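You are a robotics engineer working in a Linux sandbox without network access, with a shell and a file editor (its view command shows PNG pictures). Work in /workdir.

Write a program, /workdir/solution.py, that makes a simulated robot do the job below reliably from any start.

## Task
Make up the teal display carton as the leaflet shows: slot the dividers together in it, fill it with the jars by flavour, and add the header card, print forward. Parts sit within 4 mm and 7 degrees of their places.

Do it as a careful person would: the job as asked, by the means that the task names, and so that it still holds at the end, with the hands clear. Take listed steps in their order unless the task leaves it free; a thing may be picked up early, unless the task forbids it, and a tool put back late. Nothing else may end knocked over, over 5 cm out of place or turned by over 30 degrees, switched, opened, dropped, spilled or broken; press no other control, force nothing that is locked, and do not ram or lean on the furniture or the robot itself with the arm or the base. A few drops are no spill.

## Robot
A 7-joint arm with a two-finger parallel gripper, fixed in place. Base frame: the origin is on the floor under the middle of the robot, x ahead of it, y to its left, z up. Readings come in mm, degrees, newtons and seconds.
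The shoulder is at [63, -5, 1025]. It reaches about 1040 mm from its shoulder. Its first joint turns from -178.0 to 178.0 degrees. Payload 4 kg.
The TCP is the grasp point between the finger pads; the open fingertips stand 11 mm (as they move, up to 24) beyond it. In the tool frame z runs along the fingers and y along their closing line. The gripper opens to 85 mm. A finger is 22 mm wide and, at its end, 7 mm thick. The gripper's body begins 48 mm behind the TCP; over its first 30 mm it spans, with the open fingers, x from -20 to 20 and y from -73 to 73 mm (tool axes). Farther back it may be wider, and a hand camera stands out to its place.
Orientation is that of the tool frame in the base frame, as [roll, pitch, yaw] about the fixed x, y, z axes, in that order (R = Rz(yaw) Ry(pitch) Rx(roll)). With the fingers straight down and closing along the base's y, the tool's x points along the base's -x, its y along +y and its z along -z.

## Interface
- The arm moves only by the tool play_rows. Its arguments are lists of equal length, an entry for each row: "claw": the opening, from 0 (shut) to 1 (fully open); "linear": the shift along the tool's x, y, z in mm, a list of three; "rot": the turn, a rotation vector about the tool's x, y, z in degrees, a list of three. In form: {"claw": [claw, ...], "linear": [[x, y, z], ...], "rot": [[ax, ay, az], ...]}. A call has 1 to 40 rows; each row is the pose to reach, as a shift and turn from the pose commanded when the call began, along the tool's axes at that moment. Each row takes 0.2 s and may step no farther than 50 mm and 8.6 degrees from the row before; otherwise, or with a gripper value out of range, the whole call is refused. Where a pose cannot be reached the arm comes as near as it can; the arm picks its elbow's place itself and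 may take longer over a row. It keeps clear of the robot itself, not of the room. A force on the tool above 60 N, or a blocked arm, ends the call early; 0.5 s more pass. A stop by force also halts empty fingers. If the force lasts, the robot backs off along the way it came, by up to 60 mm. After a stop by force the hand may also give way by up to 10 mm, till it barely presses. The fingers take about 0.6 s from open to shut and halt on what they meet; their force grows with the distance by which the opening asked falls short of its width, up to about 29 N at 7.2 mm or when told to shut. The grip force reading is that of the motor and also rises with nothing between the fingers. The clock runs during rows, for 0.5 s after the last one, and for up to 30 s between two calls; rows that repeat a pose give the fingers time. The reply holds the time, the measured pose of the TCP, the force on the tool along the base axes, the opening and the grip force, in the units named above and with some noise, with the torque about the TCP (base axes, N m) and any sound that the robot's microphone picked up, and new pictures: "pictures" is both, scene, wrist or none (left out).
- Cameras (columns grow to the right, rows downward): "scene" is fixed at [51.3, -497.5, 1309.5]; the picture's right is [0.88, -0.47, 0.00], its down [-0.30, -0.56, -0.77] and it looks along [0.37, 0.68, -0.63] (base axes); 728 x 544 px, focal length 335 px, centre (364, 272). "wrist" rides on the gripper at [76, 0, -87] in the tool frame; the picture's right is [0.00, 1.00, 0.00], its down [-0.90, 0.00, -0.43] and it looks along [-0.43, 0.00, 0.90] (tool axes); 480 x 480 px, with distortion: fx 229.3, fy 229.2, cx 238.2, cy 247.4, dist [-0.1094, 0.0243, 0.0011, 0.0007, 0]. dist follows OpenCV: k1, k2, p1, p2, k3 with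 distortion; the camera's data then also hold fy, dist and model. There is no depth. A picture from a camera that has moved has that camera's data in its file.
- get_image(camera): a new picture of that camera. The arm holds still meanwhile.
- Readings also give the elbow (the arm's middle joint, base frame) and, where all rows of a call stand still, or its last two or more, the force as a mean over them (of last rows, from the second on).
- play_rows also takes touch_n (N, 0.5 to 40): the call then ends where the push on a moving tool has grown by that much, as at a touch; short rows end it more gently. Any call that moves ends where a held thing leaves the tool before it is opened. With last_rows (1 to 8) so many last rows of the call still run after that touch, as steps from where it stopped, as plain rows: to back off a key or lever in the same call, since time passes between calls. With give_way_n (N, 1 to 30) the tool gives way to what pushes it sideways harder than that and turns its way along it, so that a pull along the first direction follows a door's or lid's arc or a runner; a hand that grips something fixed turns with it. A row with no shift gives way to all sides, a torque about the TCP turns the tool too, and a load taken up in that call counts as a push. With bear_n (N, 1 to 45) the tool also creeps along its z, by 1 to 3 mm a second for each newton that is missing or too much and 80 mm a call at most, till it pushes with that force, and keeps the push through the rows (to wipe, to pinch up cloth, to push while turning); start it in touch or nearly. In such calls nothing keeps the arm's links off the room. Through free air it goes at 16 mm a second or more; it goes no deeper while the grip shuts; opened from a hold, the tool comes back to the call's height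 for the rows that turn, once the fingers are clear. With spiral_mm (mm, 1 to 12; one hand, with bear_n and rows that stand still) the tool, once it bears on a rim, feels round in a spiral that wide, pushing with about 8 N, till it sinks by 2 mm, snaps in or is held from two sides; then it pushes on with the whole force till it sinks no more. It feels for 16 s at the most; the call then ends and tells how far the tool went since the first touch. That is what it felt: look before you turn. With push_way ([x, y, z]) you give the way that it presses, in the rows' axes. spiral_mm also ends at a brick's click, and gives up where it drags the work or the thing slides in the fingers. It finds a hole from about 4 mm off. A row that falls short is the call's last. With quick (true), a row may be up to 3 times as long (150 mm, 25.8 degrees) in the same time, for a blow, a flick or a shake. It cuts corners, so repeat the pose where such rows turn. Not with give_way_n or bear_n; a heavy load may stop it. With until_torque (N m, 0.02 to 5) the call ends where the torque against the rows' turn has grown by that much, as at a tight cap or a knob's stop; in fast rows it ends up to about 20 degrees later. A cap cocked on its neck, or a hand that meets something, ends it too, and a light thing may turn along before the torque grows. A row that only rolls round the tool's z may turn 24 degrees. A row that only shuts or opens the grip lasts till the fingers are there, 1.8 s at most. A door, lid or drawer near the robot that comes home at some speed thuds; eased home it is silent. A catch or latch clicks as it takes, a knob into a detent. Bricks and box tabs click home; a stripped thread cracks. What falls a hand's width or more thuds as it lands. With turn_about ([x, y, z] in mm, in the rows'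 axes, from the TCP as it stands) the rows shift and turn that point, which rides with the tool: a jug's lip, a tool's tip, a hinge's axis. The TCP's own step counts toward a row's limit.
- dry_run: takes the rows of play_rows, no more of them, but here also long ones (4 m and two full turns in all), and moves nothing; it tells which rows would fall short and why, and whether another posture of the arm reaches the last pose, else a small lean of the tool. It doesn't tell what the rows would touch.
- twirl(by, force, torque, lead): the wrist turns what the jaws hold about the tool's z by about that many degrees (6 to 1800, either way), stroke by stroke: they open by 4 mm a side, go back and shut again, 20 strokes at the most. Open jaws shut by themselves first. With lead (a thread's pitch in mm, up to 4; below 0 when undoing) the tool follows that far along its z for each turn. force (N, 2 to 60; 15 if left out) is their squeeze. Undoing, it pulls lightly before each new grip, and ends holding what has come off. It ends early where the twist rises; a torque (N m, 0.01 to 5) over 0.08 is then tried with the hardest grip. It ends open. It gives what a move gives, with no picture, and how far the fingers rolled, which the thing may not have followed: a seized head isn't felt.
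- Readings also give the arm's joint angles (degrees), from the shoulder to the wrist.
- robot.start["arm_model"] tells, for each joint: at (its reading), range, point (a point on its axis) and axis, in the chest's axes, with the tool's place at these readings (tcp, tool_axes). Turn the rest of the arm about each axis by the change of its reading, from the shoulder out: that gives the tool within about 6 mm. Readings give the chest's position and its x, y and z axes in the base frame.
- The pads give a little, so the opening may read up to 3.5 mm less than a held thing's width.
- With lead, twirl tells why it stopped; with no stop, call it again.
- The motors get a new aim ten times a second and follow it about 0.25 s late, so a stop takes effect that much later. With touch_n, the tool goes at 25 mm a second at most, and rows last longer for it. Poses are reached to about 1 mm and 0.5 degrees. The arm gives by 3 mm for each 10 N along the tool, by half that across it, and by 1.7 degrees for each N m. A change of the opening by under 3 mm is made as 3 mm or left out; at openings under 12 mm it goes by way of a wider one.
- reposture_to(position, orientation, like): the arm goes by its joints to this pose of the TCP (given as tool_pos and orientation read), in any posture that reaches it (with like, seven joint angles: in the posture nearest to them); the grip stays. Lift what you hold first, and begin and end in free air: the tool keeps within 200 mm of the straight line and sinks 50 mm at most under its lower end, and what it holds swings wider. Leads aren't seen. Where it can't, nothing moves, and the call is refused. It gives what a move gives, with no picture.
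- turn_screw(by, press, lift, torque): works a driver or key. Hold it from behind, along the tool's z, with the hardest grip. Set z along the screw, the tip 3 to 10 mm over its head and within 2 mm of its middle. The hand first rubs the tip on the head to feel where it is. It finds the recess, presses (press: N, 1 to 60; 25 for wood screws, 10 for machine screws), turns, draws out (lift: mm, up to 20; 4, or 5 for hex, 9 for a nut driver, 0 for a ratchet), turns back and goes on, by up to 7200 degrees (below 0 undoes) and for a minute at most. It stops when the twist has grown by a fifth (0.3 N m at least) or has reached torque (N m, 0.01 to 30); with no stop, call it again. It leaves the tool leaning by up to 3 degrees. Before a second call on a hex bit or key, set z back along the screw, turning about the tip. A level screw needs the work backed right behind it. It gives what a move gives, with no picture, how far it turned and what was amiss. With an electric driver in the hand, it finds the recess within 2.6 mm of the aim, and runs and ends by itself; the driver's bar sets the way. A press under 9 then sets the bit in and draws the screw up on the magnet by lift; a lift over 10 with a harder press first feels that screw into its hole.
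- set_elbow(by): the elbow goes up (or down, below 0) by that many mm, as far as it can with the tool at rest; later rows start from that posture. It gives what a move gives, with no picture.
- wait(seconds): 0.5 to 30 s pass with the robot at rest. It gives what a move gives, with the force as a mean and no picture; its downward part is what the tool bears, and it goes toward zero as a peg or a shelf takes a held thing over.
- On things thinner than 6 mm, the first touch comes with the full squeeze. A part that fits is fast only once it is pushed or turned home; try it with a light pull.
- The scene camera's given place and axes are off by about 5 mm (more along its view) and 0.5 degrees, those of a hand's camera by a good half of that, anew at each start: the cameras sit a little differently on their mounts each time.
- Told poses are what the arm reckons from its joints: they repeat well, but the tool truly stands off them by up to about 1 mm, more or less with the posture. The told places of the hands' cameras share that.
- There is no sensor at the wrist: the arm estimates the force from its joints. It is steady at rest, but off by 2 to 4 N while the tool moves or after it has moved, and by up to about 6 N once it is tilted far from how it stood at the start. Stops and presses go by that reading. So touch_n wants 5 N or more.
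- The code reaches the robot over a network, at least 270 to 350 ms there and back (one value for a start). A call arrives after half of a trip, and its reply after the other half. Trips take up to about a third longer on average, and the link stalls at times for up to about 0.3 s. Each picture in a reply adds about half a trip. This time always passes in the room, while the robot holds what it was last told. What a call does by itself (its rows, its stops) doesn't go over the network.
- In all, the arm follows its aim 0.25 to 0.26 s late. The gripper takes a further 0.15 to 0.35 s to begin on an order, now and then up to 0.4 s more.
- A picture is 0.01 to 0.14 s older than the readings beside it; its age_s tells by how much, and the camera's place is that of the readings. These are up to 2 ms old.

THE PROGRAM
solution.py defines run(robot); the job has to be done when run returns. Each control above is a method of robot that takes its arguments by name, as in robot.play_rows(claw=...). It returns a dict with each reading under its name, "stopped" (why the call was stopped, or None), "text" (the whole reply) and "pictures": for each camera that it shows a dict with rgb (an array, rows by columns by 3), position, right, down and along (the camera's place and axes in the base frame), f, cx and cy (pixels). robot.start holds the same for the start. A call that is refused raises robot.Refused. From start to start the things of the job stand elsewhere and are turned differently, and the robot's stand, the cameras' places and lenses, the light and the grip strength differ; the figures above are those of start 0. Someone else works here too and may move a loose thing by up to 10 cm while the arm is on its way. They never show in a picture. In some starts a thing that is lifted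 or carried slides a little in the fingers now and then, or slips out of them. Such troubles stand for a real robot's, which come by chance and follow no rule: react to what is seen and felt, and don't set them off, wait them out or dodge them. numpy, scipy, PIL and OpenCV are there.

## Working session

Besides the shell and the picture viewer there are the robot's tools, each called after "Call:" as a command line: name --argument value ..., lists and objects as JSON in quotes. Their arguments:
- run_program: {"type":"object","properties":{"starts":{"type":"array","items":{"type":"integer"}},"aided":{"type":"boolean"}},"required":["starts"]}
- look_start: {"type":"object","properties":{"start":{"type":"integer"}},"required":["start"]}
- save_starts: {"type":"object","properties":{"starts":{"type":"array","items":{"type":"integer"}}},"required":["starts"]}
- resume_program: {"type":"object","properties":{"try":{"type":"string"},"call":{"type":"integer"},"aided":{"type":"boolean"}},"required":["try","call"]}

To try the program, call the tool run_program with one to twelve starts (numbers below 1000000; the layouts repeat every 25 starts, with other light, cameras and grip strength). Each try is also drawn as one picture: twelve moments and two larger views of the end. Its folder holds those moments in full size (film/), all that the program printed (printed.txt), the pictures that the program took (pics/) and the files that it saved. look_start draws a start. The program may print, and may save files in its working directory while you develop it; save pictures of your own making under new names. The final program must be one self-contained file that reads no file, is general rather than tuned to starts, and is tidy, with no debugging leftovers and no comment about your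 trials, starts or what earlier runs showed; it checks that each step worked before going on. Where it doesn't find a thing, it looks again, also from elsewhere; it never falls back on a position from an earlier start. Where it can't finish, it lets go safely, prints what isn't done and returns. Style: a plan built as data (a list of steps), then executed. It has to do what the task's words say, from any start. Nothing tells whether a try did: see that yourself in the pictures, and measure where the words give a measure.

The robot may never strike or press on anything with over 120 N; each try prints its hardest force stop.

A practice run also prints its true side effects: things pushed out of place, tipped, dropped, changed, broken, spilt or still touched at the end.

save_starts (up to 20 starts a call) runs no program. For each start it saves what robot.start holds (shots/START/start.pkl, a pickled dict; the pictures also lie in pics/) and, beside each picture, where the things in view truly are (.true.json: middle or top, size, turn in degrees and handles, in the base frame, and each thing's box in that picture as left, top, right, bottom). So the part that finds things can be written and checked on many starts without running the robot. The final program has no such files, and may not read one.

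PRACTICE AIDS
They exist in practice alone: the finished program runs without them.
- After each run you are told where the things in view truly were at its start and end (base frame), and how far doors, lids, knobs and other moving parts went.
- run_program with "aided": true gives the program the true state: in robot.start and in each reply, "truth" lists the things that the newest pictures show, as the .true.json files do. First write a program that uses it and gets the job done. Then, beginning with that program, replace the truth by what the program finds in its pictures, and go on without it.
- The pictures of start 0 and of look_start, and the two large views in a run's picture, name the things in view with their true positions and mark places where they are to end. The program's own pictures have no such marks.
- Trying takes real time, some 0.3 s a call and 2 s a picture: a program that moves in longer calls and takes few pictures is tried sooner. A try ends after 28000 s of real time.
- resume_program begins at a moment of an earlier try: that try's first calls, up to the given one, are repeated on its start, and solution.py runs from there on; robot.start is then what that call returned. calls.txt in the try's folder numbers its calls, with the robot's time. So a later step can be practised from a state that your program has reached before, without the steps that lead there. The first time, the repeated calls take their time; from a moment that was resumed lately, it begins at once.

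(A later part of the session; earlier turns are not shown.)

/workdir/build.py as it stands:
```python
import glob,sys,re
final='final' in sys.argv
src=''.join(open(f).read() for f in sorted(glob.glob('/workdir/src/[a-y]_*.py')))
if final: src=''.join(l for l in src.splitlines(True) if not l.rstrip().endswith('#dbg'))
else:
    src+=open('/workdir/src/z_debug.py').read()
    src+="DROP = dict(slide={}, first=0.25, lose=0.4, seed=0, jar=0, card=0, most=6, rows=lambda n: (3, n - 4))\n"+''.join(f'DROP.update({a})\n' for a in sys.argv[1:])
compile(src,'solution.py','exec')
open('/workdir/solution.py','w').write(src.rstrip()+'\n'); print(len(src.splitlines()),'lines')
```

View /workdir/dev/m.png

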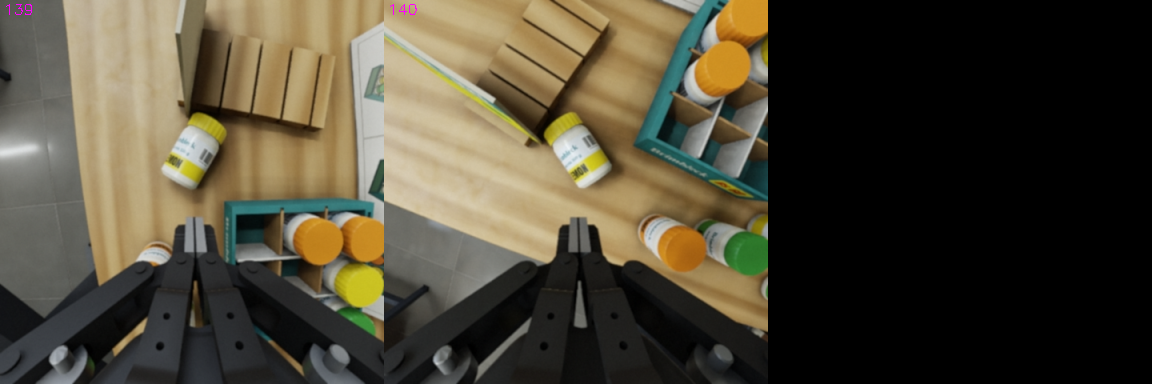

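```bash
cd /workdir && python3 build.py final && wc solution.py && grep -n "dbg\|inject\|pickle\|open(" solution.py | head; awk 'length>120' solution.py | wc -l; python3 -c "import ast;ast.parse(open('solution.py').read())"; ls; ls runs 2>/dev/null | tail -3
```

```text
2220 lines
  2219  14133 113688 solution.py
54
build.py
dev
pics
runs
shots
solution.py
src
src_v1
src_v10
src_v11
src_v2
src_v3
src_v4
src_v5
src_v6
src_v7
src_v8
src_v9
start0
060_start758
060_start759
060_start760
```

```bash
cd /workdir && cat src/g_packing.py
```

```text
# ------------------------------------------------------------------ packing

@dataclass
class Slot:
    """How a card is fed into a slot, one corner after the other."""
    depth: float
    span: float     # between the two corners
    sway: float     # each corner sways sideways so far as it advances, until it catches
    entry: tuple    # the first corner advances between two places, given as (along, height, skew of the card),
    push: float     # and is then pushed so far against its end of the slot, to make room for the second
    snag: float     # a corner that is pushed up with this force has stayed on the rim
    rest: tuple     # a place beside the slot that bears the whole card,
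    probe: float    # which is felt for so far below where it should be met

    def frame(self, along, first, second):
        """The card's frame from the slot's mouth, with each corner given as (across, height)."""
        (across, height), (yaw, cant) = np.add(first, second) / 2, np.degrees(np.subtract(second, first) / self.span)
        return pose((along, across, height), yaw, cant)

    def swaying(self, start, end, swings):
        count = 8 * swings + 1 if self.sway else 5
        return list(zip(self.sway * np.sin(np.arange(count) * np.pi / 4), np.linspace(start, end, count)))

    def first_corner(self):
        (lead, height, skew), end = self.entry
        path = ([(0, (lead, z, skew)) for z in np.arange(6, height, -3)] + self.swaying(*self.entry, 8)
                + [(0, place) for place in np.linspace(end, (-self.push, -6, 0), 8)])
        return [self.frame(x, (y, z), (y + aside, z + 11)) for y, (x, z, aside) in path]

    def second_corner(self, along):
        """It sinks slowly, for a corner that presses on the rim drags the light carton along as it sways."""
        sinking = self.swaying((along, 3), (along - self.push / 5, -2.7), 22)
        return ([self.frame(x, (0, -6), (y, z)) for y, (x, z) in sinking]
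                + [self.frame(along, (0, z), (0, z)) for z in (-6, -7.5, -9)])


SLOTS = {"brown": Slot(ENTRY, 174, 1.7, ((8.5, -7, 22), (-2, -7, 22)), 5, 3.3, (0, -4.5, 0), 10),
         "white": Slot(ENTRY, 164, 0.0, ((4, 2.5, 0), (4, -5, 0)), 3, 3.3, (9, 8, 0), 10),
         "header": Slot(ENTRY, 160, 3.2, ((6, 2.5, 0), (6, -3.5, 0)), 3, 5.0, (0, -4, 0), 13)}
BLOCK_SLOT = Slot(BLOCK[2] - BLOCK_FLOOR, BLOCK[0], 3.2, ((0, 2.5, 0), (0, -3.5, 0)), 0, 6.0, (0, 9, 0), 25)
CORNER_RESTS = [pose(yaw=yaw) @ pose((0, y, CARTON[2])) for yaw in range(45, 360, 90) for y in (-70, 70)]
ATTEMPTS = 12


class Packer(Scout):
    """Carries out the steps of the plan."""

    def __init__(self, robot):
        super().__init__(robot)
        self.taken = None           # the part that was picked up and is not yet set down, as it stood before
        self.jams = 0               # how often it has failed to go in
        self.block_drawn = False

    # Gripping and letting go.

    def rise(self, height, look=False):
        arm = self.arm
        arm.play(map(arm.within_reach, arm.line(arm.aim, raised(arm.aim, height), 10)), look)
        self.check_hold()

    def height_over(self, hand):
        return origin(self.arm.hand)[2] - origin(hand)[2]

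    def grasp(self, hand, part):
        """Comes down on a part from above and shuts the fingers on it."""
        arm, width, opening = self.arm, part.size[1], self.arm.claw
        if not arm.lower(hand):
            self.rise(50)
            raise Setback(f"the fingers met something on their way to the {part.name}")
        arm.grip(0.0)
        self.sag = SAG
        dbg('grasp', part.name, arm.opening)  #dbg
        if not max(width - 5, 1.0) < arm.opening < width + 2.5:
            self.let_go(opening)
            raise Setback(f"the fingers did not shut on the {part.name}")

    def let_go(self, opening, look=False):
        self.arm.grip(opening)
        self.held = None
        self.rise(90 if look else 50, look)

    def leave_packed(self, goal, opening):
        """Lets go of a part in the carton and makes sure that it is in its place."""
        self.let_go(opening, look=True)
        self.bench.contents.append(goal)
        if not self.shown_packed(goal) and self.not_packed([goal]):
            self.bench.contents.remove(goal)
            raise Setback(f"the {goal.name} is not in its place")
        self.taken = None

    def put_back(self):
        """Sets the held part down in the block or on the table."""
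        arm, bench, part = self.arm, self.bench, self.taken
        if part.kind in CARDS:
            self.stow_card(SPARE_SLOTS if part.kind == "header" else bench.empty_slots())
            return
        hand = part.seat @ inverse(self.held.seat)
        self.travel(raised(hand, JAR[2] + HOVER))
        arm.lower(raised(hand, -5), force=6)
        self.check_hold()
        self.let_go(JAR_OPENING)
        (bench.jars if part.seat[2, 2] > 0.99 else bench.strays).append(part)
        self.taken = None

    # Cards.

    def card_view(self, card, turns, slants):
        """A view of the upper part of a card, given as a solid."""
        self.arm.claw = CARD_OPENING
        return self.inspect(apply(card.frame, Z * (card.size[2] - 15)), yaw_of(card.frame) + np.array(turns), slants, 230)

    def grasp_card(self, card, holder, seats, solids):
        """Measures a card in the block and grips it in a way that also suits one of the seats of a holder."""
        arm, bench = self.arm, self.bench
        side = self.card_view(card.solid(bench.block), (90, 120, 60), (22, 14))
        self.sight_block([side], card)
        grip = card_placing(arm, holder, seats, card_grips(arm, bench, card, bench.block), solids)
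        if grip.hand is None:
            raise Setback(f"the {card.name} is out of reach")
        grip.hand = deepened(card.kind, grip.hand)
        above = card.size[2] + 38 - origin(grip.hand)[2]
        self.sight_block([side, self.travel(raised(bench.block @ card.seat @ grip.hand, above), look=True)], card)
        self.grasp(bench.block @ card.seat @ grip.hand, card)
        return grip

    def hold_card(self, kind, hand):
        """Notes the hand's frame in that of the held card.  The deeper the grip, the farther the card can slide."""
        self.held, self.sag = Part(kind, inverse(hand)), max(SAG, CARDS[kind][2] - origin(hand)[2])
        self.check_hold()

    def pick_card(self, kind, holder, seats):
        """Draws a card out of the block."""
        arm, bench, card = self.arm, self.bench, self.bench.card(kind)
        grip = self.grasp_card(card, holder, seats, bench.solids(card))
        hand = inverse(bench.block @ card.seat) @ arm.hand
        self.hold_card(kind, pose(origin(hand) * (1, 0, 1), angles(grip.hand)[0], angles(hand)[1]))
        self.taken, self.jams = card, 0
        bench.stock.remove(card)
        straight = bench.block @ upright(card.seat) @ grip.hand
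        arm.play(arm.line(arm.aim, straight, 4) + arm.line(straight, raised(straight, 2 * BLOCK_SLOT.depth), 8))
        self.check_hold()

    def bring_card(self, holder, seats, depth):
        """Carries the held card over the handiest of a holder's seats, which it returns, and takes a picture."""
        lift = depth + HOVER + self.sag
        grip = card_placing(self.arm, holder, seats, [Grip(0, inverse(self.held.seat))], self.bench.solids(), lift)
        if grip.hand is None:
            raise Setback(f"the place for the {self.held.name} is out of reach")
        self.travel(raised(holder @ grip.seat @ grip.hand, lift), look=True)
        dbg('HELD', self.held.kind, self.arm.hand @ self.held.seat @ pose(Z * self.held.size[2] / 2))  #dbg
        return grip.seat

    def square_card(self, rest, probe):
        """Presses the held card's edge on a rest until it is square in the fingers, and grips it anew if it has slid."""
        arm, hand, slid = self.arm, rest @ inverse(self.held.seat), 0.0
        for _ in range(5):
            arm.lower(raised(hand, -probe), step=2, force=16 if self.jams else 11)
            self.check_hold()
            settled, slid = abs(self.height_over(hand) - slid) < 1.5, self.height_over(hand)
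            dbg('squared', slid)  #dbg
            if slid < 3.5 - probe:
                self.back_out(rest, "sits askew in the fingers")
            if settled and slid > 7:
                arm.grip(CARD_OPENING)
                arm.lower(hand)
                arm.grip(0.0)
                settled, slid = False, self.height_over(hand)
            self.rise(10, look=True)
            if settled:
                break
        self.hold_card(self.held.kind, raised(inverse(self.held.seat), slid))
        if self.held.kind != "header":
            self.sight_divider()

    def measure_divider(self, goal):
        """Finds out afresh how a divider sits in the fingers: by touch across a corner of the carton, then by sight."""
        arm, bench = self.arm, self.bench
        others = replace(bench, carton=None).solids()
        rests = [rest for rest in CORNER_RESTS if clearance(outline(Part(goal.kind, bench.carton @ rest)), others) > 8]
        self.square_card(bench.carton @ self.bring_card(bench.carton, rests, 0), 25)
        self.bring_card(bench.carton, seats_of(goal), ENTRY)
        view = self.travel(arm.within_reach(pose(Z * HOVER - 45 * heading(yaw_of(arm.aim))) @ arm.aim), look=True)
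        if self.sight_divider():
            dbg('end', card_shift(view, self.held.solid(arm.hand)))  #dbg
            self.held.seat = self.held.seat @ pose(X * card_shift(view, self.held.solid(arm.hand)))

    def choose_first_corner(self, seat):
        """The first corner nudges the carton: it is to nudge it back, or toward the robot.  Returns the divider's seat."""
        carton = self.bench.carton
        astray = self.drift + 8 * heading(self.arm.azimuth(origin(carton)))
        turn = pose(yaw=0 if (carton @ seat)[:3, 0] @ astray > 0 else 180)
        self.held.seat = self.held.seat @ turn
        return seat @ turn

    def feed(self, seat, slot, frames, unloaded, look=False):
        """Takes the held card through frames at a slot's mouth.  Tells whether it went freely."""
        arm = self.arm
        path = [raised(seat, slot.depth) @ frame @ inverse(self.held.seat) for frame in frames]
        went = arm.play(arm.line(arm.aim, path[0], 3, 1) + path, look, touch_n=11)
        self.check_hold()
        dbg('fed', arm.push - unloaded)  #dbg
        return went and arm.push - unloaded < slot.snag + 0.5 * self.jams

    def slot_in(self, locate, slot):
        """Feeds the held card into a slot.  Tells whether it went home.  locate gives the seat from the latest picture."""
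        arm, unloaded = self.arm, self.arm.push
        if self.jams:
            slot = replace(slot, sway=max(slot.sway, 1.7) * (-1) ** self.jams, push=1.5 * slot.push)
        self.square_card(raised(locate(), slot.depth) @ pose(slot.rest), slot.probe)
        seat = locate()
        if self.feed(seat, slot, slot.first_corner(), unloaded, look=True):
            seat = locate(-max(slot.push - 1.5, 0) * seat[:3, 0])
            along = origin(inverse(seat) @ arm.aim @ self.held.seat)[0]
            dbg('along', along)  #dbg
            if along < 2.2 and self.feed(seat, slot, slot.second_corner(min(along, -slot.push / 5)), unloaded):
                arm.feel(raised(seat @ inverse(self.held.seat), -3.5), force=10)
                self.check_hold()
        dbg('slot_in short', self.held.kind, self.height_over(seat @ inverse(self.held.seat)))  #dbg
        return -1.6 < self.height_over(seat @ inverse(self.held.seat)) < 3

    def back_out(self, rim, trouble):
        """Lifts the held card clear of a rim, however it may hang by now."""
        self.jams, self.sag = self.jams + 1, SWING
        self.rise(SWING + HOVER / 2 - self.height_over(rim @ inverse(self.held.seat)))
        raise Jam(f"the {self.held.name} {trouble}")

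    def wedged(self):
        """Whether the carton comes along when the held divider is lifted a little.  If so, it is set down again."""
        self.rise(15, look=True)
        carton = self.bench.carton
        stayed, lifted = self.carton_near(carton), fit_carton(self.arm.view, raised(carton, 11), self.in_the_way(), rise=4)
        dbg('wedged', stayed.share, lifted.share, origin(lifted.frame)[2] - self.bench.table)  #dbg
        if lifted < stayed or origin(lifted.frame)[2] < self.bench.table + 7:
            return False
        self.arm.feel(raised(self.arm.aim, -15))
        return True

    def press_home(self, seat):
        """Lets go of a divider that is wedged in the carton and presses its ends down with shut fingers."""
        arm, bench, proud = self.arm, self.bench, {}
        self.let_go(CARD_OPENING, look=True)
        arm.grip(0.0)
        for along in (-CELL, CELL, -CELL):
            hand = min((bench.carton @ seat @ pose((along, 0, ENTRY), yaw, tilt) @ pose(Z * fingertip(0))
                        for tilt in (0, 15, -15, 30, -30) for yaw in (0, 180)),
                       key=lambda hand: hand_cost(arm, hand, 60, hand_points(0), bench.solids(), -10))
            self.travel(raised(hand, 60))
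            arm.lower(raised(hand, -3), force=12)
            proud[along] = self.height_over(hand)
        dbg('proud', *proud.values())  #dbg
        if max(proud.values()) > 3:
            self.rise(60)
            raise Setback(f"the {self.taken.name} stands askew in the carton")

    def add_card(self, goal):
        """A card that has jammed may have turned in the fingers: a divider is measured, the header is gripped anew."""
        bench, slot = self.bench, SLOTS[goal.kind]
        if self.held and self.arm.claw:
            self.stand_up()
        if self.held and self.jams and goal is HEADER:
            self.put_back()
        elif self.held and self.jams:
            self.measure_divider(goal)
        if not self.held:
            self.pick_card(goal.kind, bench.carton, seats_of(goal))
        seat = self.bring_card(bench.carton, seats_of(goal), ENTRY)
        if goal is not HEADER:
            seat = self.choose_first_corner(seat)
        if not self.slot_in(lambda *pushed: self.sight_carton(*pushed) @ seat, slot):
            if goal is HEADER or not self.wedged():
                self.back_out(raised(bench.carton @ seat, ENTRY), "did not go in")
            self.press_home(seat)
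        self.leave_packed(goal, CARD_OPENING)

    def stow_card(self, slots):
        """Stands the held card in one of the block's slots."""
        bench = self.bench
        seat = self.bring_card(bench.block, slots, BLOCK_SLOT.depth)
        if not self.slot_in(lambda *pushed: bench.block @ seat, BLOCK_SLOT):
            self.back_out(raised(bench.block @ seat, BLOCK_SLOT.depth), "did not go in")
        self.let_go(CARD_OPENING, look=True)
        self.find_card()

    def set_header_aside(self):
        """Moves the header to the front of the block: next to it the hand has no room over the last divider."""
        if not self.held:
            if origin(self.bench.card("header").seat)[1] < -BLOCK_PITCH / 2:
                return
            self.pick_card("header", self.bench.block, SPARE_SLOTS)
        self.stow_card(SPARE_SLOTS)

    def draw_block(self):
        """Where the header is out of reach, draws the block a little nearer by the divider in its middle."""
        arm, bench = self.arm, self.bench
        pull, turn = (0, 0) if self.block_drawn else block_draw(arm, bench)
        dbg('block_draw', pull, turn)  #dbg
        if not pull:
            return
        card, path = bench.card("white"), block_path(bench.block, pull, turn)
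        grip = self.grasp_card(card, path[-1], [card.seat], [])
        self.block_drawn = True
        arm.play([block @ card.seat @ grip.hand for block in path], touch_n=12)
        block = arm.hand @ inverse(card.seat @ grip.hand)
        bench.block = pose((*origin(block)[:2], bench.table), yaw_of(block))
        self.let_go(CARD_OPENING)

    def seek_card(self, holder, seat, slot, shifts):
        """Looks from the side and from above for a card in its seat or right under where it was held."""
        kind, held = self.taken.kind, inverse(holder @ seat) @ self.missed_at
        under = Part(kind, seat @ pose(origin(held) * (1, 1, 0), wrap(2 * yaw_of(held)) / 2)).solid(holder)
        views = [self.card_view(under, (90, 120, 60, -90, -120, -60), slants) for slants in ((33, 22), (0,))]
        fit = search_card(views, kind, [holder @ seat, under.frame], shifts, slot.span, slot.depth, self.bench.solids())
        dbg('seek_card', fit.share, inverse(holder) @ fit.frame, fit.frame @ pose(Z * under.size[2] / 2))  #dbg
        return Part(kind, inverse(holder) @ fit.frame) if fit.share > 0.5 else None

    def find_card(self, goal=None):
        """Finds a card that has left the fingers.  Unless it is in the block or in its place, it is taken up again."""
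        bench = self.bench
        if goal and gap(self.missed_at, bench.carton)[0] < gap(self.missed_at, bench.block)[0]:
            card = self.seek_card(bench.carton, goal.seat, SLOTS[goal.kind], (-9, 0, 9))
            if card and card.lies_along(goal.seat):
                bench.contents.append(goal)
                self.taken = None
            elif card:
                self.retake_card(replace(card, seat=bench.carton @ card.seat), goal)
        else:
            seat = min(bench.empty_slots(), key=lambda slot: gap(self.missed_at, bench.block @ slot)[0])
            if card := self.seek_card(bench.block, seat, BLOCK_SLOT, range(-30, 31, 10)):
                bench.stock.append(replace(card, seat=seat @ pose(X * card.middle[0])) if card.lies_along(seat) else card)
                self.taken = None
        if self.taken and not self.held:
            if self.taken.kind == "header":
                raise Setback(f"the {self.taken.name} has fallen where it cannot be picked up")
            card = self.sight_fallen(self.taken.kind)
            if not self.retake_card(card, goal):
                self.lift_by_edges(card)

    def retake_card(self, card, goal):
        """Takes up a card that stands askew, if the fingers have room at its faces.  Tells whether it did."""
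        arm, bench = self.arm, self.bench
        grip = card_placing(arm, bench.carton, seats_of(goal), face_grips(arm, bench, card), bench.solids())
        if grip.hand is None:
            return False
        hand, arm.claw = card.seat @ grip.hand, CARD_OPENING
        self.travel(arm.within_reach(card.seat @ raised(grip.hand, 60)))
        arm.feel(hand)
        self.grasp(hand, card)
        self.hold_card(card.kind, grip.hand)
        self.jams += 1
        self.rise(ENTRY + HOVER)
        return True

    def lift_by_edges(self, card):
        """Takes up a divider that lies flat.  The fingertips reach as deep as they can, and farther as they shut."""
        arm = self.arm
        grip = min(edge_grips(arm, self.bench, card), default=None)
        if grip is None:
            raise Setback(f"the {card.name} has fallen where it cannot be picked up")
        hand, width = card.seat @ grip.hand, width_across(card.kind, grip.hand)
        dbg('edges', grip.cost, origin(grip.hand), hand, width)  #dbg
        arm.claw = width + EDGE_ROOM
        self.travel(hand @ pose(Z * 45))
        if not arm.feel(hand @ pose(-Z * 5), force=6):
            arm.move(arm.aim @ pose(Z * (fingertip(width) - fingertip(arm.claw))))
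        arm.grip(width - EDGE_SQUEEZE)
        dbg('edge grip', inverse(hand) @ arm.hand, arm.opening)  #dbg
        if arm.opening < arm.claw + 1.0:
            self.let_go(width + EDGE_ROOM)
            raise Setback(f"the fingers did not shut on the {card.name}")
        self.held, self.sag = replace(card, seat=inverse(arm.hand) @ card.seat), SAG
        self.check_hold()
        self.rise(ENTRY + HOVER)

    def stand_up(self):
        """Lays the divider that is held by its edges across the carton, and scoops it up by its faces."""
        arm, card = self.arm, self.held
        hand, path = bridge(arm, self.bench, card)
        if hand is None:
            raise Setback(f"there is no room to turn the {card.name} up")
        dbg('bridge', inverse(self.bench.carton) @ hand @ card.seat)  #dbg
        self.travel(raised(hand, HOVER + 2 * SAG))
        arm.lower(hand, force=6)
        self.check_hold()
        self.let_go(JAR_RELEASE)
        arm.claw = SCOOP_OPENING
        self.travel(path[0])
        if not arm.play(path, touch_n=8):
            arm.move(path[0], step=10)
            raise Setback(f"the fingers met something on their way to the {card.name}")
        arm.grip(0.0)
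        self.hold_card(card.kind, pose(Z * card.size[2]))
        self.jams += 1
        self.rise(ENTRY)

    # Jars.

    def grasp_jar(self, jar, hand, opening, holder=np.eye(4)):
        """Measures a standing jar from close by and grips it.  Returns its frame."""
        self.arm.claw = JAR_OPENING
        above, top = raised(holder @ jar.seat @ hand @ pose(-15 * X), 55), apply(holder @ jar.seat, Z * JAR[2])
        shift = self.lid_shift(self.travel(above, look=True), jar, holder)
        if shift is None:
            shift = self.lid_shift(self.inspect(top, yaw_of(above) + np.array([60, -60]), (8, 20), 220), jar, holder)
            if shift is None:
                raise Setback(f"the {jar.name} is not where it was")
            self.travel(above)
        if opening != JAR_OPENING:
            self.arm.grip(opening)
        self.grasp(pose(shift) @ holder @ jar.seat @ hand, jar)
        return pose(shift) @ holder @ jar.seat

    def pick_jar(self, goal):
        arm, bench = self.arm, self.bench
        for opening in (JAR_OPENING, JAR_RELEASE):
            grips = {jar: jar_grip(arm, bench, jar, goal, opening) for jar in bench.jars if jar.kind == goal.kind}
            jar = min(grips, key=grips.get, default=None)
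            if jar and np.isfinite(grips[jar].cost):
                jar.seat = self.grasp_jar(jar, grips[jar].hand, opening)
                self.held, self.taken = Part(jar.kind, inverse(grips[jar].hand)), jar
                bench.jars.remove(jar)
                return
        raise Setback(f"no {goal.name} is within reach")

    def right_jar(self, jar, rooms):
        """Takes a stray jar to a free spot, if the hand finds one of the given amounts of room.  Tells whether it did."""
        arm, bench = self.arm, self.bench
        self.sight_stray(jar)
        grip = next((grip for room in rooms if (grip := rescue_grip(arm, bench, jar, room)).hand is not None), None)
        dbg('rescue', *([grip.cost, grip.hand, jar.seat @ grip.hand, grip.seat, grip.seat @ grip.hand] if grip else []))  #dbg
        if grip is None:
            return False
        arm.claw = STRAY_OPENING
        self.travel(raised(jar.seat @ grip.hand, JAR[2]))
        self.grasp(jar.seat @ grip.hand, jar)
        self.held, self.taken = Part(jar.kind, inverse(grip.hand)), Part(jar.kind, grip.seat)
        bench.strays.remove(jar)
        self.put_back()
        return True

    def right_jars(self, goal):
        """Rights the stray jars.  One that is hemmed in, and neither needed yet nor in the way, may wait for more room."""
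        bench, waiting = self.bench, []
        for _ in range(ATTEMPTS):
            for jar in [jar for jar in bench.strays if jar not in waiting]:
                needed = jar.kind == goal.kind and all(other.kind != goal.kind for other in bench.jars)
                if not self.right_jar(jar, (1, -4, -10) if needed or bench.on_carton(jar) else (1,)):
                    waiting.append(jar)
        if any(map(bench.on_carton, bench.strays)):
            raise Setback("a jar lies on the carton where it cannot be gripped")

    def add_jar(self, goal):
        arm, bench = self.arm, self.bench
        if not self.held:
            self.right_jars(goal)
            self.pick_jar(goal)
        hold = inverse(self.held.seat)
        hand = goal.seat @ pose(yaw=jar_placing(arm, bench, goal, hold)[1]) @ hold
        self.travel(raised(bench.carton @ hand, JAR[2] + HOVER), look=True)
        dbg('HELD', self.held.kind, self.arm.hand @ self.held.seat @ pose(Z * self.held.size[2] / 2))  #dbg
        arm.lower(raised(self.sight_carton() @ hand, -1.5))
        self.check_hold()
        short = self.height_over(bench.carton @ hand)
        dbg('jar short', short)  #dbg
        if short > HOVER:
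            self.rise(JAR[2] + HOVER - short)
            self.put_back()
            raise Jam(f"the {goal.name} did not go in")
        self.leave_packed(goal, JAR_RELEASE)

    # The carton.

    def drag_carton(self, shift):
        """Slides the filled carton over the table by its middle jar."""
        arm, bench = self.arm, self.bench
        jar = min((part for part in bench.contents if part.kind in COLUMNS), key=lambda p: np.linalg.norm(origin(p.seat)))
        hold = jar_hold(6)
        yaw = best_heading(arm, bench.carton @ jar.seat, hold, np.arange(0, 360, 7.5), JAR_RELEASE, bench.solids(jar), -1)[1]
        self.grasp_jar(jar, pose(yaw=yaw) @ hold, JAR_RELEASE, bench.carton)
        start = arm.hand
        arm.feel(pose(shift + 2 * unit(shift) + Z) @ arm.aim, force=20)
        moved = (origin(arm.hand) - origin(start)) * (1, 1, 0) - 2 * unit(shift)
        arm.move(pose(-2 * unit(shift) - Z) @ arm.aim)
        bench.carton, self.drift = pose(moved) @ bench.carton, self.drift + moved
        self.let_go(JAR_RELEASE)
        self.check_display()

    def draw_carton(self):
        shift = carton_draw(self.arm, self.bench)
        dbg('carton_draw', shift)  #dbg
        if shift.any():
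            self.drag_carton(shift)

    def return_carton(self):
        dbg('drift', self.drift)  #dbg
        if np.linalg.norm(self.drift) > 30:
            self.drag_carton(-self.drift)

    # Steps.

    def take_stock(self, goal):
        """Finds out afresh where things are.  A part may have fallen right into its place."""
        bench = self.bench
        if self.held and self.held.kind in CARDS:
            self.relocate_carton(origin(bench.carton))
            return
        if self.held:
            self.put_back()
        self.withdraw()
        self.survey()
        if self.taken and self.taken.kind in CARDS:
            self.find_card(goal)
            return
        self.taken = None
        for jar in list(bench.strays):
            if goal and gap(jar.seat, bench.carton @ goal.seat)[0] < 10 and not self.not_packed([goal]):
                bench.strays.remove(jar)
                bench.contents.append(goal)

    def do(self, step):
        """Tries a step until it has worked.  Tells whether it has."""
        dbg('=====', step.text)  #dbg
        unsure = False
        for attempt in range(ATTEMPTS):
            self.aside = 25 * np.sin(2.4 * attempt)
            try:
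                if unsure and self.bench.block is not None:
                    self.take_stock(step.part)
                if step.part not in self.bench.contents:
                    getattr(self, step.action)(*[step.part] if step.part else [])
                return True
            except (Setback, self.robot.Refused) as setback:
                print(f"Could not {step.text}: {setback}")
                unsure = not isinstance(setback, Jam)
        return False

    def lay_down(self):
        """Lets go of the held part as low as it can over the freest spot, on the table or in the carton."""
        arm, bench = self.arm, self.bench
        spot = origin(replace(bench, spots=bench.spots + [bench.carton]).free_spots()[0])
        with suppress(Setback):
            self.travel(arm.within_reach(pose(spot + Z * 270, arm.azimuth(spot))))
        arm.lower(raised(arm.aim, bench.table + 30 - origin(arm.aim)[2]), force=6)
        self.let_go(JAR_RELEASE)

    def stand_down(self):
        """Sets down whatever is still held and takes the hand clear."""
        for set_down in (self.put_back, self.put_back, self.lay_down):
            with suppress(Setback, self.robot.Refused):
                if self.held:
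                    set_down()
        self.rise(max(self.bench.table + 320 - origin(self.arm.aim)[2], 0))


def run(robot):
    robot = Recorder(robot)  #dbg
    packer = Packer(robot)
    undone = list(itertools.dropwhile(packer.do, PLAN))
    packer.stand_down()
    print("Not done: " + "; ".join(step.text for step in undone) if undone else "The display is made up.")
```

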